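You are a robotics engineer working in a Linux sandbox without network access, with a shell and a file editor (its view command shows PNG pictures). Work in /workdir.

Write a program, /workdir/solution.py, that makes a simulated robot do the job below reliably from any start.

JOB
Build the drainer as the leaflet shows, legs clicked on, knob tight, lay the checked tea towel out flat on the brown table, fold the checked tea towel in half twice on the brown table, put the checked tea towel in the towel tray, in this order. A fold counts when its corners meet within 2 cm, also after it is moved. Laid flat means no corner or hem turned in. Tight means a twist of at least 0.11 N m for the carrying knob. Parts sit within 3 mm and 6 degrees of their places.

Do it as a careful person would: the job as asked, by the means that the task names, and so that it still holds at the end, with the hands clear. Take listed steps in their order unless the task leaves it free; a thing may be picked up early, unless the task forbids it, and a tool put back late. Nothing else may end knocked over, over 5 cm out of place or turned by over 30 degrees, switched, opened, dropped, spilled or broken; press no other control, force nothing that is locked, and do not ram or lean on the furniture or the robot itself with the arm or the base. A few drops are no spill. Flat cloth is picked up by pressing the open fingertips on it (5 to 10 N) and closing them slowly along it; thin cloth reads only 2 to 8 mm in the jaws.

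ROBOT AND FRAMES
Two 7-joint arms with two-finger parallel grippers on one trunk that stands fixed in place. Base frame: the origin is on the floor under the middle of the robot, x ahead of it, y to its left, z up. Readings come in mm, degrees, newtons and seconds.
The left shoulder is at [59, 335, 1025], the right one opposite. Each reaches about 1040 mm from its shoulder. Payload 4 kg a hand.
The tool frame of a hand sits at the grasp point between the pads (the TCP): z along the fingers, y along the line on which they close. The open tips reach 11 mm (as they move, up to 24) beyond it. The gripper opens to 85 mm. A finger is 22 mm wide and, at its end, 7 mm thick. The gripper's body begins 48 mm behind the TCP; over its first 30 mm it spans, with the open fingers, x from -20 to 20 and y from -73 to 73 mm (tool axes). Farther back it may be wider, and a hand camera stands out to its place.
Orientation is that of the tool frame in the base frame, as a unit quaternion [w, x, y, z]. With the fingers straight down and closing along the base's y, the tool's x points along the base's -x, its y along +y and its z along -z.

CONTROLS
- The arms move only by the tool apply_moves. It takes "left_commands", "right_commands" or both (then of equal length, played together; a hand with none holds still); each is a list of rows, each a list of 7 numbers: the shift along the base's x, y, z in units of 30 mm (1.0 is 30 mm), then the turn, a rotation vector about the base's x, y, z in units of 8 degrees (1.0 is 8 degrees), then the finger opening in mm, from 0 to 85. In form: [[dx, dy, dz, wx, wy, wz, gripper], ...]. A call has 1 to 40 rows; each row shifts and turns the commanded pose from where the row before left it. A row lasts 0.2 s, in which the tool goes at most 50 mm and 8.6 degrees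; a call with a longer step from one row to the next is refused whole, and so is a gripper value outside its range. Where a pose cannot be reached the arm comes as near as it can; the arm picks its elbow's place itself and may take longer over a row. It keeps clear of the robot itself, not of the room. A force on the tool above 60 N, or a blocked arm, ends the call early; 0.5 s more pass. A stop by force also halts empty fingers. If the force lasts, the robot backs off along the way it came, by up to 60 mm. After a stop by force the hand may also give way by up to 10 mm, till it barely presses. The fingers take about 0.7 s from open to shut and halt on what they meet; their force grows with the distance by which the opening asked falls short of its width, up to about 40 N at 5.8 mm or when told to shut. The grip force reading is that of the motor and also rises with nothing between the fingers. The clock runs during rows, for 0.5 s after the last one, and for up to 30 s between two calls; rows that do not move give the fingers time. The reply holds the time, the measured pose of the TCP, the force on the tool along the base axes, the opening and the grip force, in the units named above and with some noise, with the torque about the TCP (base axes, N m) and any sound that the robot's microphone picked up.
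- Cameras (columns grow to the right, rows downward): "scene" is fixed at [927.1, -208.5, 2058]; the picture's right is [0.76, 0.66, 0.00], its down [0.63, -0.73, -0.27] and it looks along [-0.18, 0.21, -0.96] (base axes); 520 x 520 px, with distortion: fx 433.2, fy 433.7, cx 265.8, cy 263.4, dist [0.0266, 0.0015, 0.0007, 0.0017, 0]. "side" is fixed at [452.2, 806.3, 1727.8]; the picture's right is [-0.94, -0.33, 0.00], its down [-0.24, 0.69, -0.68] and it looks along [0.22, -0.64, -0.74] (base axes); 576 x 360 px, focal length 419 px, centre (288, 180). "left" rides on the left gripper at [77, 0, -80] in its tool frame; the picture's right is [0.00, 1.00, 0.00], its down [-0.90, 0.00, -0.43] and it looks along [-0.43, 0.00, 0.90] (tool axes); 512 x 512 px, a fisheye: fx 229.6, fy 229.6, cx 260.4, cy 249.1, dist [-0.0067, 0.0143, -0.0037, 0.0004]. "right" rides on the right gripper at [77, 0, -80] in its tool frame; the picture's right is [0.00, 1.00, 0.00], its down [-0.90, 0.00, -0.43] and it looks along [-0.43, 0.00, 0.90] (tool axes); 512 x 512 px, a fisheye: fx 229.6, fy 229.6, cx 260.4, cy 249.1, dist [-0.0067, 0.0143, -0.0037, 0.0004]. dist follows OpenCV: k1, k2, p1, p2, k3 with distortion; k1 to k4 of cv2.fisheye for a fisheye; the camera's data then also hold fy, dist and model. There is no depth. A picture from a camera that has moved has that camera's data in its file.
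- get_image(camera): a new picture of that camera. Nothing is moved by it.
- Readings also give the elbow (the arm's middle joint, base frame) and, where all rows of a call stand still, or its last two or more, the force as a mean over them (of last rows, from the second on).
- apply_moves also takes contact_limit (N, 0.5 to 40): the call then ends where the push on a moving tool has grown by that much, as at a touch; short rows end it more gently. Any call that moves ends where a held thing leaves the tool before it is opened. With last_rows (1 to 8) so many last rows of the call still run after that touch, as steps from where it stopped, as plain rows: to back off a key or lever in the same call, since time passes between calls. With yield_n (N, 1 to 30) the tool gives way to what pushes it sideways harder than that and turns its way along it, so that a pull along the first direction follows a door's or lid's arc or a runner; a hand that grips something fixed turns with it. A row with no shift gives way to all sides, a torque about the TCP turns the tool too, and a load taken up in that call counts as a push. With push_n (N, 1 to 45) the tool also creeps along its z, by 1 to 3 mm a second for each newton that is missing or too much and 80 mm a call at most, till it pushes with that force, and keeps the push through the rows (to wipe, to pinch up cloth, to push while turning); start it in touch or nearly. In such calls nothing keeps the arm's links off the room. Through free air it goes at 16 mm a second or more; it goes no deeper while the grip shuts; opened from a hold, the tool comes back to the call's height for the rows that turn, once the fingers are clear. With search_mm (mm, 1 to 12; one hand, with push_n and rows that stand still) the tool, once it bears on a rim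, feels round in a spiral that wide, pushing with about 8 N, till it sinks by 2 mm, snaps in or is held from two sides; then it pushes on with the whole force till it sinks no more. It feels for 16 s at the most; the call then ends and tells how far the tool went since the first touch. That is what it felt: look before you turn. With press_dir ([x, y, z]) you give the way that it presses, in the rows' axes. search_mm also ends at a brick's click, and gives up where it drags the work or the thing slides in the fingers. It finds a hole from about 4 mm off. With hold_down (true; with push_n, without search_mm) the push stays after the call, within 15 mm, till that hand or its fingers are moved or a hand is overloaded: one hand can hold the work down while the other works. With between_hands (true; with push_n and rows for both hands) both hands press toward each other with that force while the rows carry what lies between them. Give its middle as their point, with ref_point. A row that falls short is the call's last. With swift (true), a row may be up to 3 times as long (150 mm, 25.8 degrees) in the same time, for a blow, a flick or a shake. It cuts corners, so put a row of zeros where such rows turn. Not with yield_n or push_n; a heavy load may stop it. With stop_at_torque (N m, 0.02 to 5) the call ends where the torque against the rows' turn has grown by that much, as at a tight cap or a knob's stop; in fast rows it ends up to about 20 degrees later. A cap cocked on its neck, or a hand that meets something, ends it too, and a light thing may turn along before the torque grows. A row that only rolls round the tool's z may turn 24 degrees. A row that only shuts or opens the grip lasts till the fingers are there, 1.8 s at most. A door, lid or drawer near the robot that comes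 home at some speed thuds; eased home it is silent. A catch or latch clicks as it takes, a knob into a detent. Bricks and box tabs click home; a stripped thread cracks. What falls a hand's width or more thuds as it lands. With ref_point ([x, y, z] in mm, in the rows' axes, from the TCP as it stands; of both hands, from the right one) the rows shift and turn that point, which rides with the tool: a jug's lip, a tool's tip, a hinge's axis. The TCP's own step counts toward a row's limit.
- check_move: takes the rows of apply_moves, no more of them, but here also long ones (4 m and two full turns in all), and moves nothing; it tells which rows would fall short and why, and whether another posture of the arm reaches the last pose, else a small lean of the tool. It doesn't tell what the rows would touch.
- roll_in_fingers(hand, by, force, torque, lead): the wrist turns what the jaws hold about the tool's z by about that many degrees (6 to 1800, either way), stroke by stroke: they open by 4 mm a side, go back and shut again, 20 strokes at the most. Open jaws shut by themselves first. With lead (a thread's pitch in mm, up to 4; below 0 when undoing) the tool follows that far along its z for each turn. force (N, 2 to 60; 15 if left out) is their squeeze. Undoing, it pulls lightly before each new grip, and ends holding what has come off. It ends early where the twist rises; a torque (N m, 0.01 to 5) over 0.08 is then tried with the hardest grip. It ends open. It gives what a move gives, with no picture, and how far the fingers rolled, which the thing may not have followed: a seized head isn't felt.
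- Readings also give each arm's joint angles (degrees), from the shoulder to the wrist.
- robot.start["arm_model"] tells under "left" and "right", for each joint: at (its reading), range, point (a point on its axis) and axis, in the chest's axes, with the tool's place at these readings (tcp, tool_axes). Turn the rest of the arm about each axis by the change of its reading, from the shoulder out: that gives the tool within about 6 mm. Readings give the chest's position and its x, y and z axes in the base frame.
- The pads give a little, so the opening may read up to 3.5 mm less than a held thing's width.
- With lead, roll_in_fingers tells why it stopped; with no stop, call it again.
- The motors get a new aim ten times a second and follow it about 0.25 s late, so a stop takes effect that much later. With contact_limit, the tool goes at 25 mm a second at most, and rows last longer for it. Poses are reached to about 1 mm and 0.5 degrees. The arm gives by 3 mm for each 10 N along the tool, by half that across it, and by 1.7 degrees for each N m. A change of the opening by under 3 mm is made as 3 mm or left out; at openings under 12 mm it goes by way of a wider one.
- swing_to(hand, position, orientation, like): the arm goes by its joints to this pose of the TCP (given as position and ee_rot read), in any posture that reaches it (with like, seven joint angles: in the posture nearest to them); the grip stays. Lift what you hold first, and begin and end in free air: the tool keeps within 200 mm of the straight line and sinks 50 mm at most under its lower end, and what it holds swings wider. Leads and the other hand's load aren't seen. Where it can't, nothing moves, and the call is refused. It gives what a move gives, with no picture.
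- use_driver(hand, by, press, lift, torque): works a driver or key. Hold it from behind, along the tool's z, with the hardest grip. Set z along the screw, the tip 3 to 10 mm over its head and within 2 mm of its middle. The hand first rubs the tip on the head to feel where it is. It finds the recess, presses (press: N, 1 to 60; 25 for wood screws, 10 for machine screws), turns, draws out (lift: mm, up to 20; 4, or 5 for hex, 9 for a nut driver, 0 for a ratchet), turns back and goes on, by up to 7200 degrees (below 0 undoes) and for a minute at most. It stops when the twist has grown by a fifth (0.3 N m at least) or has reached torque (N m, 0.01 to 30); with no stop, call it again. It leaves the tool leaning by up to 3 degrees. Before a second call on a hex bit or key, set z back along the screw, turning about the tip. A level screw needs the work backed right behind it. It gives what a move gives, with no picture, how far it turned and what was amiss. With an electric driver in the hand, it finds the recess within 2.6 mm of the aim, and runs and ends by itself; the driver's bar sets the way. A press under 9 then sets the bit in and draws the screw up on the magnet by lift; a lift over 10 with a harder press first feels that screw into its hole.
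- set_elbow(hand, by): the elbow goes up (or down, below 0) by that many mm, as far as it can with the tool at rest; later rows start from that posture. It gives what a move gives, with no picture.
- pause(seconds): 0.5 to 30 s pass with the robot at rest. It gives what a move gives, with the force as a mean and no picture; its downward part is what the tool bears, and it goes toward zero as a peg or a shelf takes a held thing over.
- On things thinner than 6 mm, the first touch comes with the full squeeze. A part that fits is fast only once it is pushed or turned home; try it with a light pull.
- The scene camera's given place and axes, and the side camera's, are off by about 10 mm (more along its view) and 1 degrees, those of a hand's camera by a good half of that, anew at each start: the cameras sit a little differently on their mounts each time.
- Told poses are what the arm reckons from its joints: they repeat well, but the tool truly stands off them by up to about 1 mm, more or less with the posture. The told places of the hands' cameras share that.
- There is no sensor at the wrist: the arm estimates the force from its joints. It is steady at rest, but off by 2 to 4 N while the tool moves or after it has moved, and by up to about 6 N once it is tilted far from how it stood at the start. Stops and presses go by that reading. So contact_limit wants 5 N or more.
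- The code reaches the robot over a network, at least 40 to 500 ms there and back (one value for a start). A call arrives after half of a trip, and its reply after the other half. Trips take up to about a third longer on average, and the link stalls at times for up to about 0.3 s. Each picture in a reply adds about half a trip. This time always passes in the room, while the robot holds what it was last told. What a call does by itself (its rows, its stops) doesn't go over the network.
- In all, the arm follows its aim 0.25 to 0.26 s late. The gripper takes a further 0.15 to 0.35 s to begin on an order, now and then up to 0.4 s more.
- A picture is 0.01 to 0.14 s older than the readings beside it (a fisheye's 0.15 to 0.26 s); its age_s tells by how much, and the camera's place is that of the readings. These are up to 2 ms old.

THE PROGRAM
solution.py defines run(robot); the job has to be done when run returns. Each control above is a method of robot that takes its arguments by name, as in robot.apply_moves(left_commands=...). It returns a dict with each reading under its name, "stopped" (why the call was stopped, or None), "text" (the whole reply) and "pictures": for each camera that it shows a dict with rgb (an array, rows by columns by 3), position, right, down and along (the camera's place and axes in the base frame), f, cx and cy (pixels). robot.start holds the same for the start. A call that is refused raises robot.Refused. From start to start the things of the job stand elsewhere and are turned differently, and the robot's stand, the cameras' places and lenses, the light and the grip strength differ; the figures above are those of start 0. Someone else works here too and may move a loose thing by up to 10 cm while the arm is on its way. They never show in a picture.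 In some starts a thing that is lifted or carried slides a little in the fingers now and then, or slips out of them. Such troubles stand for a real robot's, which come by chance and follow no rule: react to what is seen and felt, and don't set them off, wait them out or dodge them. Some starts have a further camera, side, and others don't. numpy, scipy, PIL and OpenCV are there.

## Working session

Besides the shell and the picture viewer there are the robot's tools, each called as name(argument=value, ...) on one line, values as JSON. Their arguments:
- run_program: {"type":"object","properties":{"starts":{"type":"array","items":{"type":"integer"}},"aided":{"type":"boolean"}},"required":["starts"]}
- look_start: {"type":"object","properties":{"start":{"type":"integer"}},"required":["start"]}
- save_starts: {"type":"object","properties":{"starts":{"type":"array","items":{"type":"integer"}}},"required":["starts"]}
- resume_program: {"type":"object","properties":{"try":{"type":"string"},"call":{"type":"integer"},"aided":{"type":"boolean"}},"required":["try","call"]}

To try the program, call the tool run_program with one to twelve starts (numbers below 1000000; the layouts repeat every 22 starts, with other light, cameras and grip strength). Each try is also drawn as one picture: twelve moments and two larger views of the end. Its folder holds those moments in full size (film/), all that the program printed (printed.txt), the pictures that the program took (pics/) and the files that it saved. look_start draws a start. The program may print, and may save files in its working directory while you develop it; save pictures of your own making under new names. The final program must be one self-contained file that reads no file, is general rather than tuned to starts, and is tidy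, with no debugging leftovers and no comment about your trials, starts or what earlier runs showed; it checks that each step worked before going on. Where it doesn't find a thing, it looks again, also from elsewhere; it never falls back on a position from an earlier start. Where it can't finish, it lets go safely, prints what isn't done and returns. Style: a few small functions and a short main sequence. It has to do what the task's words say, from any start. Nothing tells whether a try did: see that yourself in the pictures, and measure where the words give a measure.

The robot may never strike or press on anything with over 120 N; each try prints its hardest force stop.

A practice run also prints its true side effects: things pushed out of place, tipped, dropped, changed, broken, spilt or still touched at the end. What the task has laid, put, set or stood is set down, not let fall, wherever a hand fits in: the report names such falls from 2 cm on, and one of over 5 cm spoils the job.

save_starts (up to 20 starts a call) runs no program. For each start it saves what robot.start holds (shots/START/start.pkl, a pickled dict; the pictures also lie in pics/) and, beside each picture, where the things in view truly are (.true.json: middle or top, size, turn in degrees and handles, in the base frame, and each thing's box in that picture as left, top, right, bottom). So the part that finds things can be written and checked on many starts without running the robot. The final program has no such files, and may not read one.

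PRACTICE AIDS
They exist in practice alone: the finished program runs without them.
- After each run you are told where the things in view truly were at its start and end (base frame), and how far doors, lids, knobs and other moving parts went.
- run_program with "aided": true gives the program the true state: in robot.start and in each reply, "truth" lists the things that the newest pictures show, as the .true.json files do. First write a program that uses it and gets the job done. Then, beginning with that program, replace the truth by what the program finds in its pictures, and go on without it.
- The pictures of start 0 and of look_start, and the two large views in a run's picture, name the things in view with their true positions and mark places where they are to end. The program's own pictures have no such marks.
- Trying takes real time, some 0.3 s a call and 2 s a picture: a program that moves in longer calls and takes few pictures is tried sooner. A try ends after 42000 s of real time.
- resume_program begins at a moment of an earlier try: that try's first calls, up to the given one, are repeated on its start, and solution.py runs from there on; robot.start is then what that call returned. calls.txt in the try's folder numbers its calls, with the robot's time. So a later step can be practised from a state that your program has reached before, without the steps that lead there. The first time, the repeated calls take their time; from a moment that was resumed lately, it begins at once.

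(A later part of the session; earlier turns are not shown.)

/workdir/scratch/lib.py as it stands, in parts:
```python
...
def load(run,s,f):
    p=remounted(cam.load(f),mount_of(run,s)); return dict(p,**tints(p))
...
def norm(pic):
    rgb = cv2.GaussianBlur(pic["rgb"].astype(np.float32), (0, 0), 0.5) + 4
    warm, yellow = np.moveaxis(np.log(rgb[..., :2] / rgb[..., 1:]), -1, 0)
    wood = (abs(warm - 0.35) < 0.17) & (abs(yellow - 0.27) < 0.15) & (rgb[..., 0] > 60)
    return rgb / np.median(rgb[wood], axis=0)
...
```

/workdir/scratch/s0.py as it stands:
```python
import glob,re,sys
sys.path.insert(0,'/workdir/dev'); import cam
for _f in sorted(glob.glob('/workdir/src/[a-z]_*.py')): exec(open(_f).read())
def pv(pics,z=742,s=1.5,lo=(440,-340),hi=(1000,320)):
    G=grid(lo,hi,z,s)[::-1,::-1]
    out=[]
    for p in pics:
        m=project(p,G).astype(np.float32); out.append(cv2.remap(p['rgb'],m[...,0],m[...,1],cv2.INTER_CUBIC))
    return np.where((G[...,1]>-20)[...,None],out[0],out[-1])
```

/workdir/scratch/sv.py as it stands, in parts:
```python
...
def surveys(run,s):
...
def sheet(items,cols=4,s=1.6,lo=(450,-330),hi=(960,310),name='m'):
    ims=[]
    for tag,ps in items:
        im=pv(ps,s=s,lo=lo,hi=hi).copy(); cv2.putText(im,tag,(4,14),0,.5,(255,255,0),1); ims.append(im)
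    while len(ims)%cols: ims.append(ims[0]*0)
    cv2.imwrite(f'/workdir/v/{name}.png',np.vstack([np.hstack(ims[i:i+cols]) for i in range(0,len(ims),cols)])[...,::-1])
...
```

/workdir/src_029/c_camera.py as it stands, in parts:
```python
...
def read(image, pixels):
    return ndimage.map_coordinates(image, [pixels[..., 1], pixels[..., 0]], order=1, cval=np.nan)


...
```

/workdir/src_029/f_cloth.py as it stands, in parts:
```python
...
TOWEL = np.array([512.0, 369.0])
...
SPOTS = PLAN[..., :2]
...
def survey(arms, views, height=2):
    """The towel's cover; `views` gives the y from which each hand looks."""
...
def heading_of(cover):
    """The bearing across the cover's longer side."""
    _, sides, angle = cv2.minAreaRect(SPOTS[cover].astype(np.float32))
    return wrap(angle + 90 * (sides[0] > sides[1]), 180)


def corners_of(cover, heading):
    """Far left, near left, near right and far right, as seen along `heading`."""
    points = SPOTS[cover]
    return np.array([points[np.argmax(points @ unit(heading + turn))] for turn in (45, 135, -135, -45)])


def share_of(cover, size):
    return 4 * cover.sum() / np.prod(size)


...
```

View /workdir/v/ph.png

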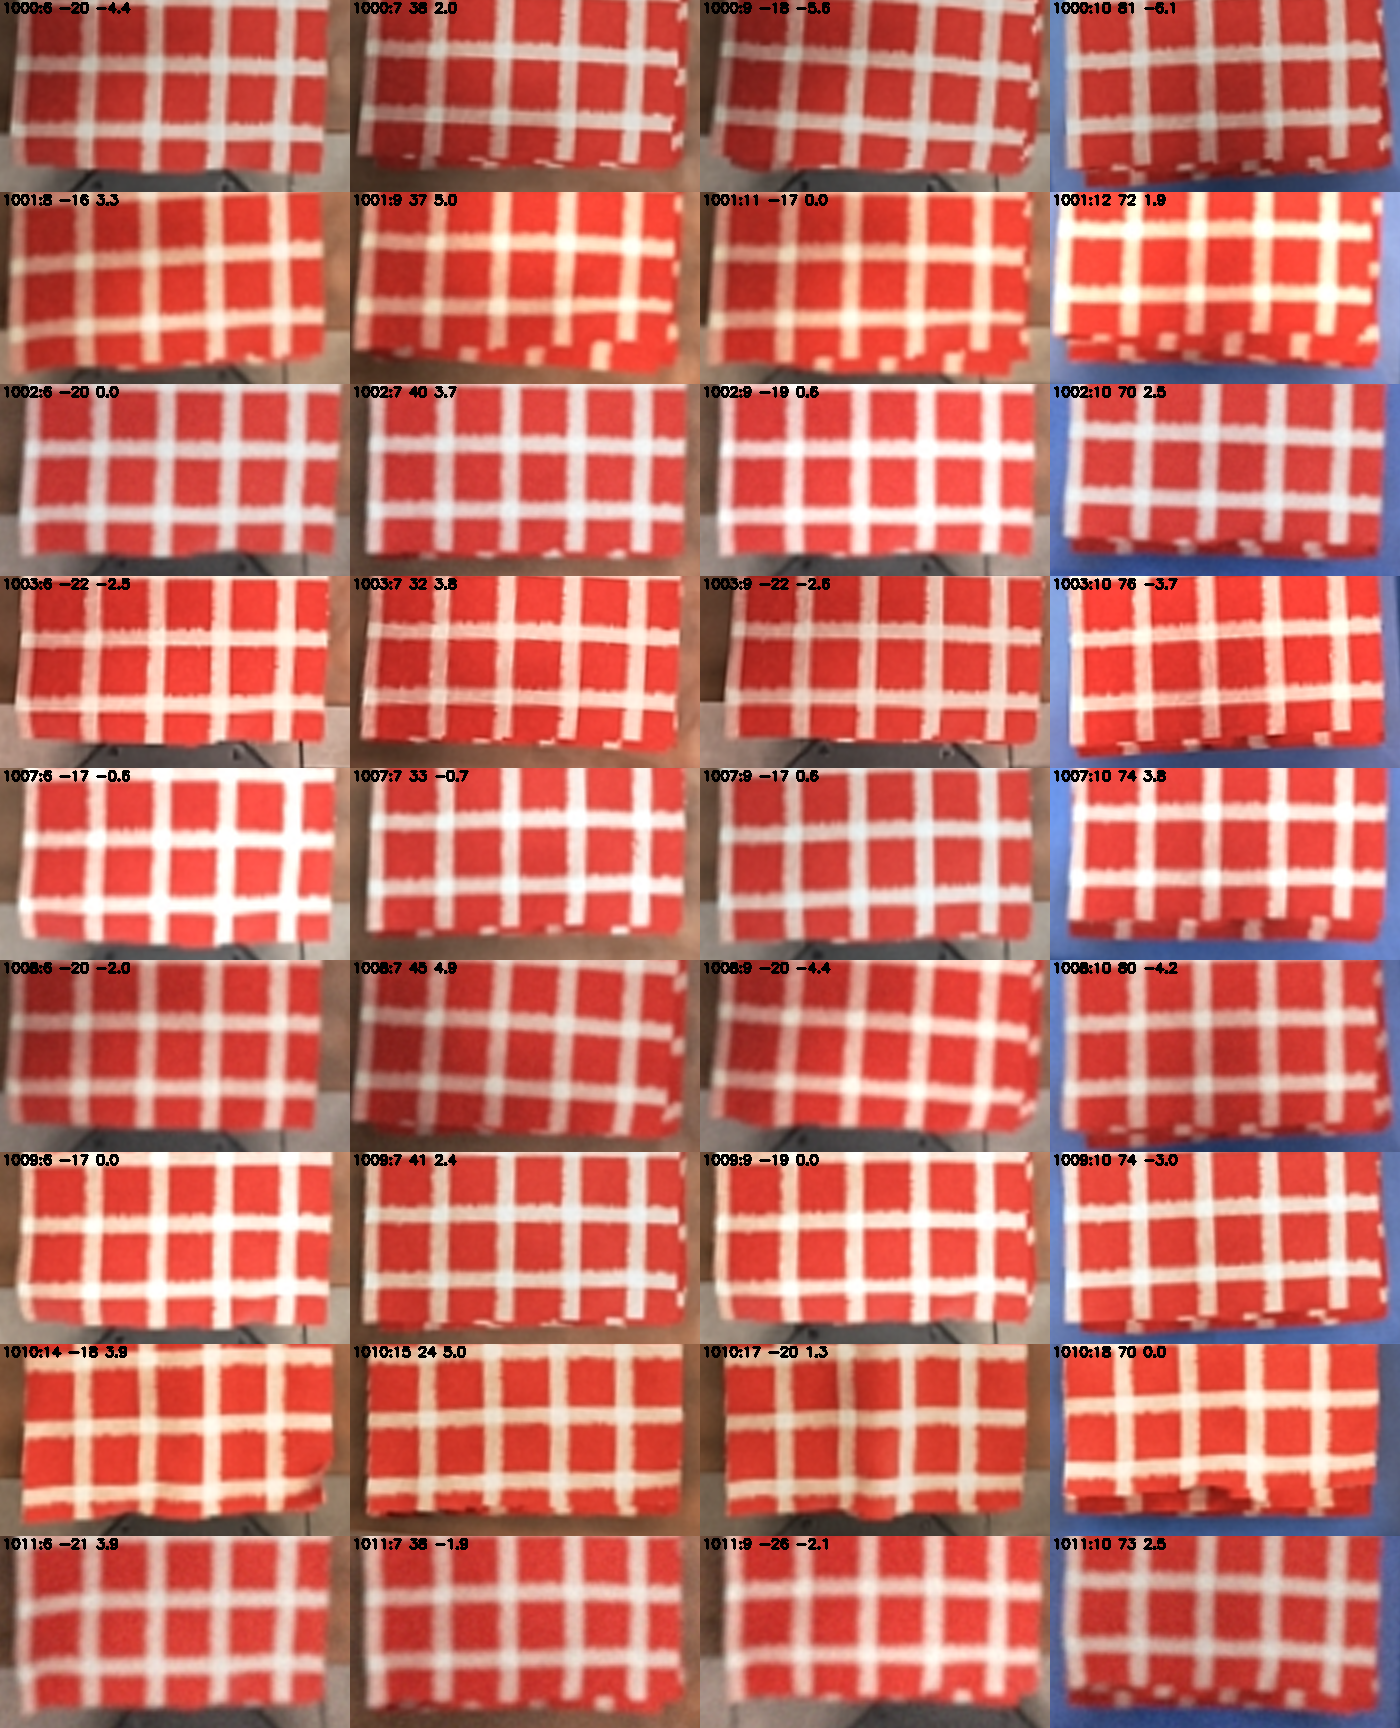

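```bash
cd /workdir && for s in 212 214 218 219 220; do echo "== $s"; awk '/> fold_across/{f=1} f' runs/028_start$s/log.txt | grep -E "TRUE|near_hem|> lay_end|< take_end|< locate" | sed 's/ open.*gaps/ g/; s/^ *//' | cut -c1-150 | head -30; done | head -130
```

```text
== 212
TRUE survey ((517,-136,741),(1029,-143,741),(1026,-145,747),(517,-138,744)) top 749 g (512,509,7,3,512,509)
= near_hem ([518.0,-43.0,-1.3],91.02)
TRUE survey ((478,-133,733),(993,-131,741),(990,-133,747),(476,-135,738)) top 748 g (515,512,7,5,517,514)
= near_hem ([482.0,-48.0,2.4],94.09)
TRUE carry_end ((504,-134,1029),(848,-136,741),(845,-138,747),(504,-137,1029)) top 1032 g (448,442,7,3,448,442)
< take_end ([489.2,-48.0,0.0],68.09)
TRUE carry_end ((443,-134,1148),(449,-127,637),(451,-126,641),(443,-137,1149)) top 1152 g (511,507,4,3,512,508)
TRUE carry_end ((659,-134,889),(544,-141,742),(546,-144,741),(659,-136,890)) top 892 g (186,186,3,2,187,187)
= near_hem ([539.0,-51.0,2.0],87.05)
TRUE carry_end ((646,-134,854),(544,-141,742),(546,-144,741),(647,-136,854)) top 856 g (151,151,3,2,152,151)
TRUE carry_end ((597,-134,807),(544,-141,742),(546,-144,741),(598,-137,807)) top 809 g (84,84,3,3,84,84)
> lay_end  [539.0,-51.0,2.0] 68.09 15 
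TRUE carry_end ((556,-135,768),(537,-141,743),(540,-144,741),(557,-138,768)) top 770 g (31,32,4,3,32,32)
TRUE survey ((535,-136,745),(535,-142,742),(537,-145,741),(536,-137,749)) top 757 g (6,10,3,4,8,11)
< locate [694.8,-419.1,770.0,0.1,0.0,0.0]
TRUE survey ((535,-136,745),(535,-142,742),(537,-145,741),(536,-137,749)) top 757 g (6,10,3,4,8,11)
= near_hem ([534.0,-46.0,2.4],96.08)
TRUE survey ((471,-134,737),(472,-140,733),(476,-143,729),(472,-136,740)) top 757 g (7,13,6,3,8,13)
= near_hem ([477.0,-44.0,0.6],92.01)
TRUE carry_end ((499,-134,1035),(498,-140,1034),(500,-143,1031),(501,-136,1034)) top 1037 g (6,9,4,3,5,7)
< take_end ([489.2,-44.0,0.0],66.01)
TRUE carry_end ((792,-509,1045),(792,-515,1044),(795,-518,1042),(793,-511,1045)) top 1052 g (6,9,4,2,4,7)
TRUE carry_end ((623,-509,812),(622,-516,811),(623,-518,807),(625,-511,810)) top 813 g (7,10,4,3,5,7)
> lay_end  [580.8,-419.3,0.1] 66.01 26 
TRUE carry_end ((591,-509,784),(590,-515,784),(591,-517,780),(593,-511,782)) top 785 g (6,8,4,3,5,6)
< locate [694.4,-419.1,770.0,0.1,0.0,0.0]
TRUE survey ((568,-510,749),(564,-517,746),(566,-519,745),(573,-512,753)) top 761 g (8,10,3,6,12,12)
TRUE survey ((568,-510,749),(564,-517,746),(566,-519,745),(573,-512,753)) top 761 g (8,10,3,6,12,12)
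TRUE gather ((572,-509,749),(567,-517,746),(569,-519,745),(593,-510,753)) top 775 g (9,11,3,21,27,26)
TRUE survey ((734,-15,741),(800,-33,741),(829,16,754),(717,-105,741)) top 801 g (68,100,58,91,109,165)
== 214
TRUE survey ((518,-118,741),(1026,-123,741),(1025,-127,742),(517,-121,743)) top 750 g (508,507,4,3,509,508)
= near_hem ([517.0,-29.0,0.6],91.01)
TRUE survey ((476,-117,736),(990,-120,741),(989,-124,742),(475,-121,740)) top 746 g (514,513,4,5,515,514)
= near_hem ([476.0,-31.0,-2.5],93.09)
TRUE carry_end ((501,-117,1030),(842,-127,741),(841,-130,742),(502,-121,1030)) top 1032 g (447,445,3,4,446,444)
< take_end ([489.8,-31.0,0.0],67.09)
TRUE carry_end ((441,-117,1150),(457,-117,643),(459,-114,642),(442,-121,1150)) top 1151 g (507,508,3,4,507,508)
TRUE carry_end ((657,-117,891),(548,-119,745),(548,-122,744),(658,-121,890)) top 892 g (182,183,3,4,182,182)
= near_hem ([546.0,-31.0,1.3],89.02)
TRUE carry_end ((650,-115,856),(548,-119,745),(548,-122,744),(652,-119,856)) top 857 g (150,151,3,4,152,152)
TRUE carry_end ((601,-116,809),(548,-119,745),(548,-122,744),(602,-119,808)) top 810 g (83,84,3,3,82,83)
> lay_end  [546.0,-31.0,1.3] 67.09 15 
TRUE carry_end ((560,-116,770),(538,-119,745),(539,-122,744),(562,-120,769)) top 771 g (33,33,3,4,33,34)
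TRUE survey ((537,-118,746),(536,-120,744),(537,-124,743),(540,-121,748)) top 757 g (3,6,4,4,5,6)
< locate [694.5,-420.6,770.0,0.1,0.0,0.0]
TRUE survey ((537,-118,746),(536,-120,744),(537,-124,743),(540,-121,748)) top 757 g (3,6,4,4,5,6)
= near_hem ([533.0,-34.0,4.4],90.27)
TRUE survey ((472,-116,741),(471,-118,738),(472,-121,738),(475,-120,744)) top 757 g (3,5,3,5,7,6)
= near_hem ([475.0,-29.0,-4.2],95.26)
TRUE carry_end ((499,-116,1035),(498,-118,1035),(499,-122,1033),(503,-120,1032)) top 1035 g (2,6,4,6,6,4)
< take_end ([489.8,-29.0,0.0],69.26)
TRUE carry_end ((793,-508,1046),(792,-510,1045),(793,-513,1044),(796,-511,1046)) top 1049 g (2,5,3,4,4,4)
TRUE carry_end ((624,-508,810),(622,-510,811),(622,-513,809),(626,-511,807)) top 811 g (3,5,3,4,5,4)
> lay_end  [580.5,-420.8,0.1] 69.26 26 
TRUE carry_end ((591,-507,784),(590,-510,785),(590,-513,783),(594,-511,781)) top 785 g (3,6,3,5,5,4)
< locate [693.7,-420.7,770.0,0.1,0.0,0.0]
TRUE survey ((565,-507,749),(565,-511,748),(564,-515,747),(573,-511,750)) top 761 g (4,8,4,9,8,10)
TRUE done ((565,-507,749),(565,-511,748),(564,-515,747),(573,-511,750)) top 761 g (4,8,4,9,8,10)
== 218
TRUE survey ((517,-116,741),(1030,-124,741),(1028,-126,752),(516,-120,743)) top 752 g (513,511,11,4,514,512)
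= near_hem ([518.0,-24.0,-1.2],92.02)
TRUE survey ((474,-115,737),(990,-111,741),(988,-114,753),(473,-119,739)) top 753 g (516,514,12,4,517,515)
= near_hem ([476.0,-29.0,0.0],95.00)
TRUE carry_end ((501,-115,1030),(843,-116,741),(841,-118,753),(501,-119,1032)) top 1032 g (447,438,12,4,449,439)
< take_end ([489.7,-29.0,0.0],69.00)
TRUE carry_end ((440,-115,1150),(457,-102,641),(463,-107,643),(440,-119,1151)) top 1154 g (509,507,8,4,510,508)
TRUE carry_end ((656,-115,891),(551,-123,743),(550,-127,741),(656,-119,892)) top 894 g (181,184,4,4,182,184)
= near_hem ([545.0,-35.0,1.9],89.05)
TRUE carry_end ((650,-117,857),(551,-123,743),(550,-127,741),(651,-120,858)) top 859 g (151,153,4,3,152,154)
TRUE carry_end ((601,-119,811),(551,-123,743),(550,-127,741),(602,-123,811)) top 812 g (84,86,4,4,85,87)
> lay_end  [545.0,-35.0,1.9] 69.00 15 
TRUE carry_end ((560,-120,770),(545,-123,744),(545,-127,741),(561,-124,771)) top 771 g (30,33,5,4,31,34)
TRUE survey ((535,-122,744),(538,-124,743),(538,-129,741),(536,-124,747)) top 755 g (3,8,5,3,4,8)
< locate [694.5,-419.1,770.0,-0.0,0.0,0.0]
TRUE survey ((535,-122,744),(538,-124,743),(538,-129,741),(536,-124,747)) top 755 g (3,8,5,3,4,8)
= near_hem ([535.0,-31.0,3.0],95.13)
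TRUE survey ((470,-121,739),(473,-123,737),(478,-128,728),(471,-124,741)) top 755 g (4,15,11,3,4,15)
= near_hem ([474.0,-28.0,0.0],90.00)
TRUE carry_end ((500,-121,1034),(500,-123,1032),(503,-127,1027),(501,-123,1034)) top 1036 g (2,9,7,2,2,8)
< take_end ([489.7,-28.0,0.0],64.00)
TRUE carry_end ((791,-511,1045),(794,-514,1043),(798,-517,1041),(792,-514,1046)) top 1051 g (4,10,5,3,3,8)
TRUE carry_end ((623,-512,811),(623,-514,810),(625,-518,805),(624,-514,811)) top 813 g (2,8,6,2,1,7)
> lay_end  [580.5,-419.0,-0.0] 64.00 26 
TRUE carry_end ((591,-512,783),(590,-514,781),(592,-518,776),(592,-514,782)) top 784 g (3,9,6,2,2,7)
< locate [694.0,-418.8,770.0,-0.0,0.0,0.0]
TRUE survey ((569,-512,749),(570,-516,747),(573,-519,745),(573,-515,751)) top 762 g (4,9,4,5,5,7)
TRUE done ((569,-512,749),(570,-516,747),(573,-519,745),(573,-515,751)) top 762 g (4,9,4,5,5,7)
== 219
TRUE survey ((519,-120,741),(1032,-123,741),(1030,-127,745),(519,-123,743)) top 748 g (513,511,6,3,513,511)
= near_hem ([523.0,-30.0,-1.9],90.05)
TRUE survey ((477,-118,728),(988,-111,741),(987,-115,745),(474,-122,736)) top 747 g (511,510,5,9,514,513)
= near_hem ([478.0,-32.0,-2.5],92.09)
TRUE carry_end ((504,-118,1031),(844,-119,741),(842,-123,745),(505,-123,1032)) top 1033 g (446,442,6,5,446,442)
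< take_end ([490.8,-32.0,0.0],66.09)
TRUE carry_end ((441,-117,1151),(434,-111,644),(436,-111,645),(441,-121,1152)) top 1154 g (507,506,2,4,508,507)
TRUE carry_end ((657,-117,893),(552,-124,743),(552,-128,741),(658,-121,893)) top 895 g (183,185,4,4,183,185)
= near_hem ([549.0,-33.0,2.0],87.05)
TRUE carry_end ((653,-115,858),(552,-124,743),(552,-128,741),(655,-119,858)) top 861 g (153,155,4,4,154,156)
TRUE carry_end ((604,-117,812),(552,-124,743),(552,-128,741),(605,-121,812)) top 815 g (86,88,4,4,87,88)
> lay_end  [549.0,-33.0,2.0] 66.09 15 
TRUE carry_end ((562,-118,771),(544,-124,746),(545,-130,741),(563,-122,771)) top 773 g (31,36,7,4,31,35)
TRUE survey ((535,-120,743),(538,-125,743),(539,-130,741),(538,-122,750)) top 755 g (5,10,5,7,7,12)
< locate [695.1,-419.9,770.0,-0.1,0.0,0.0]
TRUE survey ((535,-120,743),(538,-125,743),(539,-130,741),(538,-122,750)) top 755 g (5,10,5,7,7,12)
= near_hem ([537.0,-37.0,3.1],91.14)
TRUE survey ((471,-120,732),(473,-125,732),(477,-129,728),(470,-123,740)) top 755 g (5,11,6,8,8,15)
= near_hem ([474.0,-36.0,-3.9],88.20)
TRUE carry_end ((500,-120,1037),(501,-125,1034),(504,-128,1030),(502,-123,1036)) top 1037 g (5,11,5,3,3,8)
< take_end ([490.8,-36.0,0.0],62.20)
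TRUE carry_end ((789,-504,1046),(792,-509,1045),(796,-512,1043),(791,-507,1047)) top 1049 g (5,11,5,3,3,8)
TRUE carry_end ((622,-504,814),(622,-509,812),(624,-512,807),(624,-507,813)) top 814 g (5,10,6,3,3,7)
> lay_end  [581.1,-419.7,-0.1] 62.20 26 
TRUE carry_end ((589,-504,786),(589,-509,784),(591,-512,779),(591,-507,784)) top 786 g (5,10,6,4,2,7)
< locate [694.9,-420.2,770.0,-0.2,0.0,0.0]
TRUE survey ((565,-504,748),(565,-510,746),(568,-513,745),(569,-507,752)) top 761 g (6,9,4,6,7,9)
TRUE done ((565,-504,748),(565,-510,746),(568,-513,745),(569,-507,752)) top 761 g (6,9,4,6,7,9)
== 220
TRUE survey ((515,-137,741),(1027,-140,741),(1027,-143,754),(516,-141,742)) top 754 g (512,512,13,4,511,511)
= near_hem ([517.0,-47.0,-0.6],91.01)
TRUE survey ((472,-135,734),(986,-133,741),(986,-135,754),(473,-139,740)) top 754 g (514,514,13,7,513,513)
= near_hem ([480.0,-49.0,-1.3],89.02)
TRUE carry_end ((499,-135,1033),(837,-140,741),(836,-142,754),(501,-139,1032)) top 1034 g (446,437,13,4,444,435)
< take_end ([489.4,-49.0,0.0],63.02)
TRUE carry_end ((438,-134,1153),(433,-132,646),(441,-133,644),(440,-139,1152)) top 1153 g (507,509,8,5,506,508)
TRUE carry_end ((654,-135,894),(552,-140,744),(550,-146,741),(656,-139,893)) top 896 g (181,185,7,4,181,185)
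= near_hem ([547.0,-54.0,1.9],90.05)
TRUE carry_end ((650,-136,859),(552,-140,744),(550,-146,741),(652,-140,857)) top 861 g (151,154,7,4,150,154)
TRUE carry_end ((602,-138,813),(552,-140,744),(550,-146,741),(604,-142,811)) top 813 g (85,89,7,4,84,88)
```

```bash
cd /workdir && cat > scratch/fl.py <<'E'
exec(open("/workdir/scratch/ph.py").read().rsplit("if __name__",1)[0])
rows=[]
for d in sorted(glob.glob('/workdir/runs/02[5789]_start*')):
    run,s=d.split('/')[-1].split('_start'); L=open(d+'/log.txt').read()
    for m in re.finditer(r'SURVEY (\d+) .* sides (\S+) area (\S+) blunt (\S+).*\n(?:.*\n){0,3}?(.*TRUE survey.*\n)?',L):
        if float(m[3])>0.94:
            c=np.load(f'{d}/cover{int(m[1]):02d}.npz')['c']; K=corners_of(c,heading_of(c))
            b=[c[np.linalg.norm(SPOTS-k,axis=-1)<28].mean() for k in K]
            t=re.search(r'TRUE survey \S+ top (\d+) open (\S+) gaps (\S+)',L[m.start():m.start()+900])
            ex=np.linalg.norm(K-np.roll(K,1,0),axis=1)-np.tile(TOWEL,2)
            rows.append((max(b),run,s,int(m[1]),np.round(b,2),np.int32(ex),round(share_of(c,TOWEL),3),t.groups() if t else '', 'FOLD' if 'fold_twice' in L[m.end():m.end()+1500].split('SURVEY')[0] else ''))
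rows.sort(key=lambda r:r[0])
for r in rows: print('%.3f'%r[0],*r[1:])
import pickle; pickle.dump(rows,open('/tmp/fl.pkl','wb'))
E
python3 scratch/fl.py
```

```text
0.292 029 1001 3 [0.29 0.29 0.28 0.2 ] [-15  -2   2   8] 1.009  
0.299 028 212 3 [0.3  0.3  0.28 0.3 ] [-1  1  0 -4] 1.017 ('749', '0.99', '(515,629,366,371,635,513)') FOLD
0.299 029 1001 5 [0.3  0.28 0.28 0.29] [ 0  1 -1 -8] 1.017  FOLD
0.300 025 202 3 [0.29 0.28 0.28 0.3 ] [-11   1  -1  -4] 1.005 ('748', '0.98', '(505,624,367,369,630,511)') FOLD
0.302 025 204 3 [0.3  0.28 0.28 0.3 ] [-1  0  0 -4] 1.019 ('747', '1.0', '(515,632,368,370,631,510)') FOLD
0.302 028 218 3 [0.29 0.3  0.29 0.3 ] [-5  1  2  0] 1.023 ('752', '0.99', '(509,627,368,374,636,513)') FOLD
0.307 025 202 15 [0.3  0.3  0.31 0.28] [ -5   1  -3 -12] 1.008 ('761', '0.98', '(512,630,371,345,612,504)') 
0.309 028 215 7 [0.29 0.27 0.29 0.31] [ -9   1 -35  -2] 0.942 ('794', '0.92', '(503,617,370,372,611,476)') 
0.310 025 201 16 [0.29 0.31 0.3  0.28] [ -1  -2 -41   4] 0.987 ('770', '0.97', '(478,613,370,360,617,513)') 
0.312 025 205 15 [0.3  0.22 0.31 0.29] [ -7  -9 -51 -12] 0.954 ('769', '0.94', '(445,615,355,359,574,509)') 
0.312 029 1009 3 [0.31 0.27 0.3  0.31] [-1 -2  0 -2] 1.017  FOLD
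0.315 025 207 3 [0.3  0.29 0.29 0.32] [-3  3  0 -4] 1.017 ('747', '0.99', '(512,635,369,372,631,515)') FOLD
0.315 028 220 3 [0.3  0.29 0.26 0.32] [ 0  0  2 -2] 1.021 ('752', '1.0', '(515,634,369,370,632,514)') FOLD
0.315 029 1008 3 [0.28 0.28 0.31 0.32] [ 0  0 -1 -2] 1.016  FOLD
0.317 025 205 16 [0.32 0.3  0.31 0.31] [-2  0 -7 -5] 1.012 ('747', '0.99', '(509,632,372,368,630,515)') 
0.319 027 211 3 [0.29 0.28 0.27 0.32] [-1  1  4 -2] 1.023 ('747', '0.99', '(513,637,371,372,630,515)') FOLD
0.320 025 206 5 [0.31 0.29 0.29 0.32] [-37   3 -33   3] 0.958 ('756', '0.94', '(451,586,373,370,587,457)') 
0.322 029 1007 3 [0.3  0.28 0.31 0.32] [-11   0  -1  -2] 1.011  FOLD
0.323 028 214 3 [0.31 0.29 0.32 0.32] [-3  0  0 -2] 1.021 ('749', '1.0', '(511,630,369,369,632,513)') FOLD
0.323 029 1000 3 [0.29 0.28 0.32 0.32] [ 0  0  2 -6] 1.022  FOLD
0.327 025 203 3 [0.31 0.28 0.27 0.33] [-1  1  0  1] 1.025 ('747', '1.0', '(515,637,372,371,632,514)') FOLD
0.327 025 203 18 [0.3  0.3  0.33 0.33] [-59   1 -77   9] 0.948 ('765', '0.93', '(440,582,371,342,582,483)') 
0.327 025 208 3 [0.3  0.29 0.32 0.33] [-3  3 -1 -6] 1.017 ('748', '0.99', '(509,630,367,372,632,514)') FOLD
0.328 029 1011 3 [0.25 0.29 0.3  0.33] [-8 11 -1 -2] 1.021  FOLD
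0.332 025 205 3 [0.3  0.29 0.3  0.33] [-3  0 -1 -2] 1.015 ('748', '0.99', '(514,632,369,371,633,513)') FOLD
0.332 025 206 7 [0.32 0.31 0.29 0.33] [-5  1  0 -2] 1.019 ('749', '0.99', '(512,633,372,371,632,513)') FOLD
0.332 029 1003 3 [0.29 0.29 0.27 0.33] [-5 -2 -1 -2] 1.011  FOLD
0.333 028 219 3 [0.24 0.27 0.3  0.33] [-5  0  0 -1] 1.015 ('751', '0.98', '(506,628,371,371,632,513)') FOLD
0.335 025 201 3 [0.31 0.29 0.28 0.33] [-3  0 -1 -2] 1.014 ('748', '0.99', '(514,634,369,370,632,514)') FOLD
0.338 027 203 6 [0.3  0.29 0.29 0.34] [-5 -2 -1 -4] 1.013 ('754', '0.98', '(502,635,359,367,613,514)') 
0.338 027 203 7 [0.3  0.29 0.29 0.34] [-5 -2 -1 -4] 1.013 ('754', '0.98', '(502,635,359,367,613,514)') 
0.342 027 210 3 [0.34 0.29 0.31 0.3 ] [-32  -9  -1  -4] 0.999 ('759', '0.97', '(453,573,369,352,631,516)') 
0.342 029 1002 3 [0.29 0.27 0.28 0.34] [-3  0  2  0] 1.019  FOLD
0.351 027 203 4 [0.33 0.28 0.29 0.35] [-77   5  -1   0] 0.981 ('763', '0.95', '(400,522,365,335,616,512)') 
0.353 025 202 18 [0.3  0.3  0.32 0.35] [-79   0 -21  -5] 0.96 ('757', '0.94', '(496,616,371,310,516,421)') 
0.353 025 206 6 [0.3  0.19 0.35 0.33] [-3  7 -3 -3] 1.02 ('753', '0.99', '(513,631,372,373,628,502)') 
0.361 025 207 16 [0.3  0.36 0.28 0.27] [-14 -41  -5 -34] 0.96 ('760', '0.93', '(503,607,333,326,590,497)') 
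0.365 025 204 17 [0.36 0.31 0.28 0.33] [-41  -8  -1   0] 0.994 ('759', '0.97', '(447,576,372,358,623,508)') 
0.366 025 204 20 [0.37 0.31 0.31 0.36] [-49 -35 -21 -27] 0.946 ('766', '0.93', '(445,572,344,291,558,492)') 
0.368 025 204 16 [0.37 0.36 0.28 0.33] [-39 -18 -25  -2] 0.967 ('762', '0.96', '(468,575,371,337,615,491)') 
0.374 029 1004 24 [0.37 0.29 0.31 0.32] [-35  -2 -33   0] 0.966  
0.376 025 205 19 [0.3  0.29 0.31 0.38] [-11   1  -5  -1] 1.015 ('750', '0.99', '(510,633,373,360,622,508)') 
0.376 029 1010 11 [0.28 0.34 0.3  0.38] [-13   3  -5   1] 1.019  FOLD
0.384 025 204 15 [0.34 0.38 0.3  0.3 ] [-73 -11 -14   0] 0.985 ('765', '0.96', '(446,540,371,300,611,498)') 
0.396 025 207 18 [0.29 0.31 0.29 0.4 ] [-27  -2  -8 -49] 0.947 ('762', '0.92', '(487,623,298,367,564,501)') 
0.409 025 204 19 [0.41 0.32 0.27 0.29] [-21 -50   0  -4] 0.955 ('760', '0.93', '(497,566,367,280,625,508)') 
0.448 029 1010 9 [0.29 0.45 0.3  0.22] [-41   0 -21 -32] 0.952  
```

```bash
cd /workdir && cat > scratch/pw.py <<'E'
import re,glob
for d in sorted(glob.glob('/workdir/runs/02[5789]_start*')):
    run,s=d.split('/')[-1].split('_start'); L=open(d+'/log.txt').read()
    if '> open_heap' not in L: continue
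    i=L.index('> open_heap'); parts=L[i:].split('SURVEY')[:4]; out=[]
    for P in parts:
        o=[]
        lines=P.split('\n')
        if m:=re.search(r'area (\S+)',lines[0]): o.append('a'+m[1]+' |')
        if 'fold_twice' in P: out.append(' '.join(o)); break
        pend=set()
        for l in lines:
            if m:=re.search(r'#\d+ \d+s ([lr]) \S+ w (\S+)/(\d+) ',l):
                if 'push_n:8' in l: pend.add(m[1])
                elif m[1] in pend: o.append(m[1]+m[2]); pend.discard(m[1])
            if m:=re.search(r'= stretch (\d+)',l): o.append('S'+m[1])
            if 'TIGHTEN' in l: o.append('T')
            if '> string_out' in l: o.append('OUT')
        out.append(' '.join(o))
    print(run,s,'  '.join(out))
E
python3 scratch/pw.py
```

```text
025 201 l2.4 r2.4 S408  a0.880 | l6.5 r4.8 T S421  a1.014 |
025 202 l3.2 r1.9 S391  a0.813 | l0.0 r2.4 l1.6 S436  a1.005 |
025 203 l2.8 r2.0 S399  a0.857 | l6.0 r7.2 T S419  a1.025 |
025 204 l2.3 r1.9 S403  a0.853 | l2.3 r2.7 T S420  a1.019 |
025 205 l3.1 r1.9 S396  a0.838 | l2.5 r7.1 T S419  a1.015 |
025 206 l3.6 r2.0 S397  a0.751 | l2.0 r2.4 S386  a0.908 | l2.0 r2.0 S433  a0.903 | l2.0 r2.4 S419
025 207 l0.0 l2.5 r0.0 r3.2 S377  a0.826 | l5.1 r5.1 T S421  a1.017 |
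025 208 l2.4 r2.4 S405  a0.864 | l1.5 r2.4 S436  a1.017 |
027 210 l1.9 r1.9 S416  a0.568 | l6.3 r5.5 T l1.9 r5.9 T S373  a0.999 | l0.7 r1.9 S427 OUT  a0.234 | l0.0 l2.2 r1.9 S153
027 211 l0.0 l2.4 r2.4 S390  a0.832 | l5.4 r2.4 T S421  a1.023 |
028 212 l2.0 r2.0 S424  a0.881 | l7.7 r6.5 T l4.8 r2.0 T S419  a1.017 |
028 214 l2.1 r2.1 S401  a0.856 | l2.3 r2.3 S420  a1.021 |
028 215 l2.1 r2.3 S426  a0.841 | l2.1 r2.3 S422  a0.933 | l0.0 r2.3 l2.3 S404  a0.675 | l1.6 r2.3 S436
028 218 l0.0 l2.7 r1.9 S394  a0.842 | l0.0 r2.4 l2.4 S436  a1.023 |
028 219 l2.1 r2.1 S419  a0.882 | l1.0 r2.4 S442  a1.015 |
028 220 l1.9 r1.9 S417  a0.862 | l2.4 r2.4 S420  a1.021 |
029 1000 l2.0 r2.0 S415  a0.897 | l2.0 r4.4 T S421  a1.022 |
029 1001 l0.0 l2.4 r0.0 r2.4 S385  a0.830 | l2.1 r0.0 r2.4 S437  a1.009 | l0.0 r2.4 l2.4 S420  a0.784 | l5.7 r1.5 T S420
029 1002 l1.6 r1.9 S418  a0.895 | l6.8 r2.4 T S420  a1.019 |
029 1003 l2.1 r2.1 S401  a0.860 | l6.4 r6.0 T S419  a1.011 |
029 1004 l0.8 r2.3 OUT  a0.160 | l2.0 r2.7 S134  a0.332 | l9.0 l2.7 r2.0 S258  a0.491 | r2.0 l2.3 S198
029 1007 l2.0 r2.0 S407  a0.866 | l6.0 r5.6 T S420  a1.011 |
029 1008 l2.1 r2.3 S422  a0.930 | l2.1 r4.4 T S424  a1.016 |
029 1009 l2.4 r2.0 S419  a0.870 | l5.6 r5.6 T S420  a1.017 |
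029 1010 l0.0 l2.4 r5.7 T S257  a0.466 | l2.4 r0.0 r1.1 S506 OUT  a0.185 | l4.9 l4.1 r3.5 T S127  a0.472 | l1.6 r1.9 OUT
029 1011 l2.0 r2.4 S399  a0.880 | l0.0 r2.4 l2.0 S437  a1.021 |
```

```bash
cd /workdir && sh cl.sh 029 1004 | tail -31 | cut -c1-150; python3 - <<'E'
import sys; sys.argv=['x']
exec(open('/workdir/scratch/sv.py').read().split("if __name__=='__main__'")[0])
S=surveys('029',1004)
sheet([(str(n),S[n]) for n in S],cols=6,s=2.4)
E
```

```text
!!#21 44s reach !!#47 82s reach l(687,309) !!#74 125sreach !!#100 164reach !!#151 234reach l(609,363) l(608,364) !!#178 270reach !!#210 495reach !!#25
S1 (274,120,283,95) a0.183 b0.35 |open l(786,109) r(776,-22) draw_-FAIL 
S2 (194,138,168,126) a0.160 b0.38 |hem8/-1 l(723,-63) r(724,-175) str134 
S3 (332,218,280,96) a0.332 b0.44 |hem63/-1 l(517,-112) l(524,-107) r(732,-110) str258 
S4 (437,199,252,313) a0.491 b0.37 |hem-49/-1 r(521,131) l(709,179) str198 
S5 (328,214,278,315) a0.454 b0.38 |hem-7/1 l(791,53) r(748,-193) str242 
S6 (374,278,368,346) a0.661 b0.34 |hem-86/-1 l(850,141) r(548,114) l(842,133) str289 
S7 (442,374,424,320) a0.814 b0.28 |hem-87/-1 l(850,162) r(511,116) str338 
S8 (474,361,380,292) a0.806 b0.46 |hem1/1 l(818,199) r(768,-213) r(764,-205) r(761,-199) pinch-FAIL 
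S9 (267,223,238,141) a0.248 b0.49 |hem46/-1 l(612,23) r(778,-57) str323 
S10 (433,292,276,166) a0.439 b0.42 |hem55/-1 l(511,-176) T(3.1,18)>(2.7,38) r(704,-261) str206 
S11 (382,189,318,217) a0.438 b0.42 |hem-8/1 l(717,177) r(682,-132) l(714,172) T(5.5,4),(2.3,36)>(3.9,37),(2.3,36) str305 
S12 (394,372,410,366) a0.798 b0.33 |hem-1/-1 l(532,167) r(525,-178) l(538,155) r(531,-169) T(7.0,4),(7.0,6)>(3.5,4),(2.3,37) str307 
S13 (412,366,350,372) a0.763 b0.36 |hem1/1 l(819,164) r(832,-178) str356 
S14 (412,370,406,370) a0.832 b0.32 |hem-91/-1 l(862,163) r(553,155) T(5.1,1),(3.1,37)>(0.0,30),(3.1,38) l(855,153) l(851,150) str297 
S15 (380,368,372,310) a0.731 b0.37 |hem-87/-1 l(817,177) r(521,137) T(5.5,0),(6.2,3)>(0.0,30),(3.9,37) l(813,171) r(523,133) r(529,127) str284 
S16 (386,338,325,315) a0.649 b0.36 |hem-2/1 l(819,114) r(772,-202) str322 
S17 (414,367,406,356) a0.813 b0.32 |hem3/-1 l(521,143) r(527,-204) r(534,-194) r(539,-189) str325 
S18 (412,375,356,372) a0.798 b0.32 |hem-2/1 l(841,155) r(829,-193) r(824,-185) r(819,-179) str330 
S19 (398,366,409,375) a0.811 b0.33 |hem5/-1 l(525,135) r(547,-211) r(553,-200) r(558,-195) str324 
S20 (406,376,352,377) a0.783 b0.34 |hem-2/1 l(840,147) r(822,-193) r(818,-181) str322 
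S21 (392,365,411,376) a0.802 b0.32 |hem96/-1 l(579,-225) r(886,-180) str307 
S22 (374,356,336,372) a0.751 b0.39 |hem85/-1 l(526,-172) r(797,-214) r(791,-206) r(787,-200) str259 
S23 (451,380,273,357) a0.714 b0.36 |hem-6/1 l(836,209) r(799,-174) str372 
S24 (476,366,478,368) a0.966 b0.37 |hem1/-1 l(514,193) r(519,-206) r(525,-198) str386 draw_-FAIL 
S25 (216,226,311,220) a0.326 b0.40 |hem43/-1 l(554,-76) r(742,-138) str214 
S26 (362,221,245,244) a0.405 b0.44 |hem63/-1 l(513,-130) r(666,-203) str177 
S27 (279,260,264,250) a0.404 b0.41 |hem-12/1 l(775,121) r(721,-94) str387 
S28 (447,291,507,346) a0.884 b0.42 |hem-100/-1 l(866,184) r(606,212) r(610,206) str262 
S29 (342,332,335,340) a0.687 b0.39 |hem88/-1 l(532,-166) r(803,-200) l(537,-161) r(799,-195) r(791,-186) str249 
S30 (418,375,276,327) a0.697 b0.39 |hem-6/1 l(831,205) r(791,-152) r(785,-142) str342 !!DONE
```

View /workdir/v/m.png

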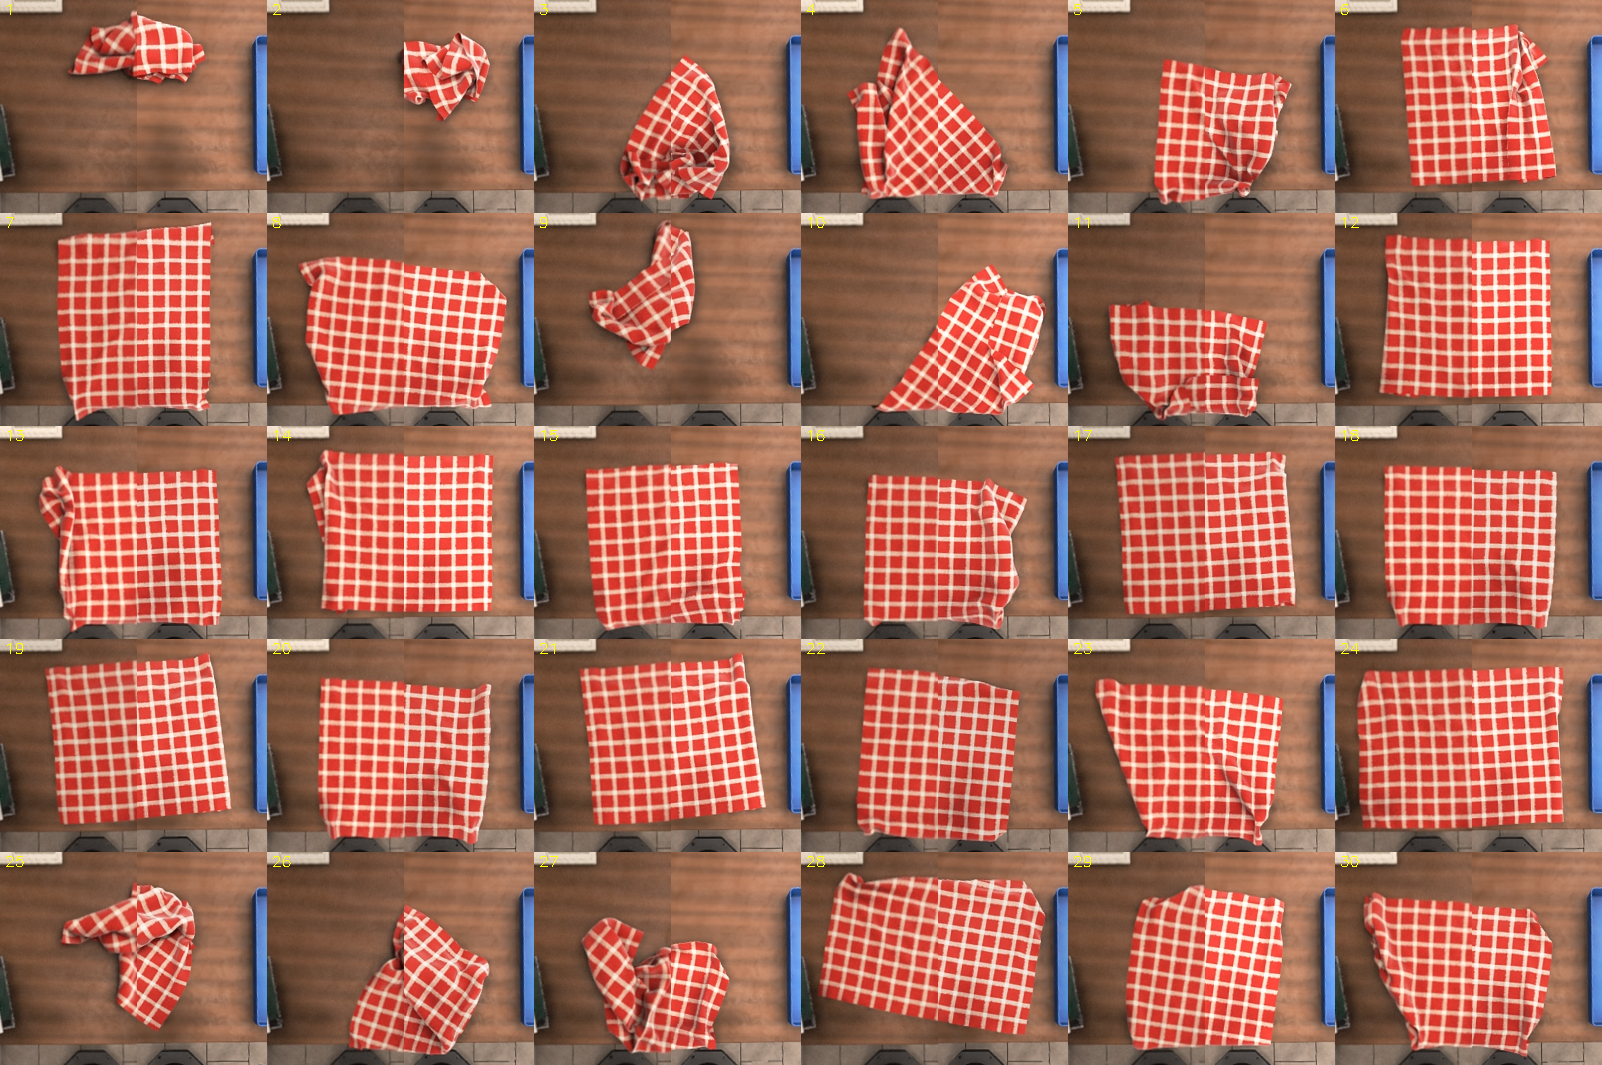

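```bash
cd /workdir && for a in "028 215" "029 1010" "025 206" "028 212"; do echo "== $a"; sh cl.sh $a | tail -n +2 | sed 's/top[0-9]* g[^ ]*//; s/!!#[0-9]* [0-9]*s*reach//g' | cut -c1-150 | head -24; done; python3 - <<'E'
import sys; sys.argv=['x']
exec(open('/workdir/scratch/sv.py').read().split("if __name__=='__main__'")[0])
it=[]
for run,s,ns in (('028',215,range(2,13)),('029',1010,range(2,12)),('025',206,range(2,8)),('028',212,range(12,22))):
    S=surveys(run,s); it+=[(f'{s}:{n}',S[n]) for n in ns if n in S]
sheet(it,cols=6,s=2.4)
E
```

```text
== 028 215
S1 (271,119,283,96) a0.185 b0.35  |open l(786,110) r(777,-21) str426 
S2 (494,320,448,338) a0.841 b0.34  |hem0/1 l(795,209) r(803,-219) str422 
S3 (498,362,484,364) a0.933 b0.32  |hem0/-1 l(532,193) r(533,-229) l(537,183) str404 
S4 (472,262,502,272) a0.675 b0.35  |hem0/1 l(752,200) r(758,-217) str436 
S5 (496,358,490,358) a0.937 b0.32  |hem0/-1 l(531,186) r(537,-238) l(535,180) str422 
S6 (472,270,494,270) a0.672 b0.33  |hem0/1 l(758,182) r(755,-233) str421 
S7 (502,370,476,366) a0.942 b0.31  |hem90/-1 l(559,-246) r(854,-253) str292 
S8 (409,329,364,364) a0.706 b0.32  |hem-90/-1 l(830,162) r(526,154) str344 
S9 (404,334,385,346) a0.754 b0.38  |hem-2/1 l(831,133) r(812,-208) str341 
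S10 (432,348,464,359) a0.820 b0.38  |hem0/-1 l(548,159) r(536,-249) str405 
S11 (473,357,426,326) a0.879 b0.48  |hem-1/1 l(831,191) r(792,-237) str428 
S12 (500,370,430,316) a0.860 b0.42  |hem4/-1 l(541,145) r(580,-221) str391 
S13 (461,286,462,254) a0.691 b0.48  |hem-1/1 l(761,174) r(721,-245) str421 
S14 (462,371,435,358) a0.885 b0.36  |hem-85/-1 l(859,226) r(558,176) l(854,218) str300 
S15 (358,356,389,347) a0.706 b0.39  |hem88/-1 l(525,-200) r(857,-233) !!finish_towel(arms, drainer); clear_hands(arms); print('towel !!TimeoutError: c
== 029 1010
S1 (271,118,279,97) a0.184 b0.35 |open l(786,106) l(790,100) r(780,-23) T(2.4,35),(5.7,5)>(2.4,36),(3.2,36) str257 
S2 (329,281,296,237) a0.466 b0.39 |hem-5/1 l(760,85) r(717,-172) r(713,-166) str506 draw_-FAIL 
S3 (176,213,172,213) a0.185 b0.32 |hem44/1 l(730,109) l(728,103) r(818,10) T(3.5,36),(3.5,4)>(3.5,35),(2.7,35) str127 
S4 (366,241,372,235) a0.472 b0.40 |hem-87/-1 l(886,113) r(605,94) draw_-FAIL 
S5 (272,104,269,121) a0.225 b0.45 |hem-27/-1 l(807,100) r(706,-83) str422 
S6 (414,251,224,376) a0.529 b0.43 |hem-59/-1 r(520,203) l(669,229) T(4.9,4),(1.9,36)>(1.9,35),(1.9,35) str140 
S7 (338,253,214,313) a0.426 b0.41 |hem93/-1 l(510,-92) r(758,-153) str258 
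S8 (271,258,397,144) a0.449 b0.38 |hem-43/1 l(744,-7) r(590,-172) str419 
S9 (470,368,490,336) a0.952 b0.45 |hem0/-1 l(531,194) r(545,-228) T(5.9,5),(5.1,4)>(1.9,35),(0.0,28) r(549,-226) str404 
S10 (506,282,502,266) a0.760 b0.37 |hem-0/1 l(762,227) r(753,-209) T(5.9,4),(5.9,4)>(0.0,28),(2.4,35) l(759,225) str420 
S11 (498,372,506,370) a1.019 b0.38 |fold l(703,239) r(706,-235) 
S12 (510,178,516,188) a0.514 b0.32 
S13 (436,180,444,176) a0.438 b0.33 
S14 (476,182,476,174) a0.473 b0.33       
S15 (252,186,252,184) a0.258 b0.32 
S16 (254,186,252,184) a0.258 b0.32 
S17 (250,188,252,170) a0.250 b0.32  
S18 (252,192,248,172) a0.255 b0.35 !!DONE
== 025 206
S1 (269,119,281,98) a0.183 b0.36  |open l(783,106) r(775,-25) str397 
S2 (406,331,450,330) a0.751 b0.43  |hem-1/1 l(792,142) r(798,-206) str386 
S3 (444,374,458,364) a0.908 b0.33  |hem0/-1 l(512,176) r(523,-226) str433 
S4 (438,389,470,372) a0.903 b0.32  |hem-1/1 l(844,146) r(840,-233) str419 
S5 (474,372,478,372) a0.958 b0.32  |hem1/-1 l(508,167) r(521,-249) l(515,161) str441 
S6 (508,376,508,366) a1.020 b0.35  |hem0/1 l(838,199) r(842,-237) T(4.0,6),(6.0,6)>(0.0,30),(2.4,38) l(834,197) str421 
S7 (506,370,512,366) a1.019 b0.33  |fold l(713,226) r(700,-255) 
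S8 (506,188,510,190) a0.514 b0.31  
S9 (464,180,470,178) a0.466 b0.38  
S10 (516,178,506,184) a0.506 b0.38  T(3.2,10),(2.4,37)>(2.4,37),(2.4,38)       
S11 (250,188,250,186) a0.256 b0.33  
S12 (250,188,252,186) a0.256 b0.32  
S13 (258,190,252,176) a0.253 b0.30   
S14 (248,184,256,186) a0.254 b0.32  !!DONE 
S15 (254,178,257,200) a0.269 b0.35  |fetch r(698,-431) 
S16 (246,138,296,156) a0.269 b0.42  |hem-42/-1 l(829,77) r(678,-113) str426 
S17 (476,276,472,52) a0.596 b0.37  |hem-26/1 l(815,85) r(522,-225) T(2.4,37),(4.4,5)>(2.4,37),(4.4,5) r(524,-217) T(2.4,37),(6.0,7)>(2.4,37),(4.4,37) 
S18 (506,374,478,129) a0.751 b0.39  |hem20/-1 l(552,85) r(777,-270) !!TimeoutError: cap
== 028 212
S1 (271,118,279,95) a0.183 b0.37  |open l(786,105) r(777,-23) str424 
S2 (508,339,454,328) a0.881 b0.36  |hem2/1 l(796,212) r(802,-226) T(7.7,5),(6.5,4)>(0.0,24),(0.0,24) l(791,208) r(797,-222) T(4.8,3),(2.0,23)>(2.0,30)
S3 (510,370,512,364) a1.017 b0.30  |fold l(712,224) r(704,-259) 
S4 (506,186,516,184) a0.513 b0.29  
S5 (466,182,472,184) a0.470 b0.30  
S6 (498,182,494,188) a0.502 b0.34  T(3.2,8),(2.7,30)>(2.4,30),(2.7,31)       
S7 (254,188,248,192) a0.259 b0.33  
S8 (254,188,248,192) a0.259 b0.33  
S9 (248,188,244,184) a0.252 b0.36  T(4.8,7),(4.4,30)>(4.8,6),(4.4,31) T(4.8,6),(4.4,30)>(4.8,5),(4.4,30) T(4.8,6),(4.4,30)>(4.8,6),(4.4,30) T(4.8,6),(
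S10 (256,180,252,190) a0.259 b0.38  put_i-FAIL 
S11 (254,198,262,182) a0.271 b0.34  |fetch r(697,-431) 
S12 (250,150,310,132) a0.273 b0.41  |hem-44/-1 l(813,88) r(699,-134) str358 
S13 (372,282,444,157) a0.620 b0.44  |hem-44/1 l(833,30) r(614,-196) str319 
S14 (386,370,458,375) a0.859 b0.41  |hem1/-1 l(518,158) r(528,-237) l(524,152) str385 
S15 (444,262,468,293) a0.695 b0.36  |hem4/1 l(748,192) r(769,-174) T(2.4,25),(7.1,3)>(2.4,26),(2.4,30) str354 
S16 (414,370,472,374) a0.887 b0.32  |hem1/-1 l(520,169) r(525,-239) r(531,-231) str387 
S17 (494,276,456,258) a0.722 b0.36  |hem90/-1 l(515,-224) !!finish_towel(arms, drainer); clear_hands(arms); print('towel !!TimeoutError: cap
```

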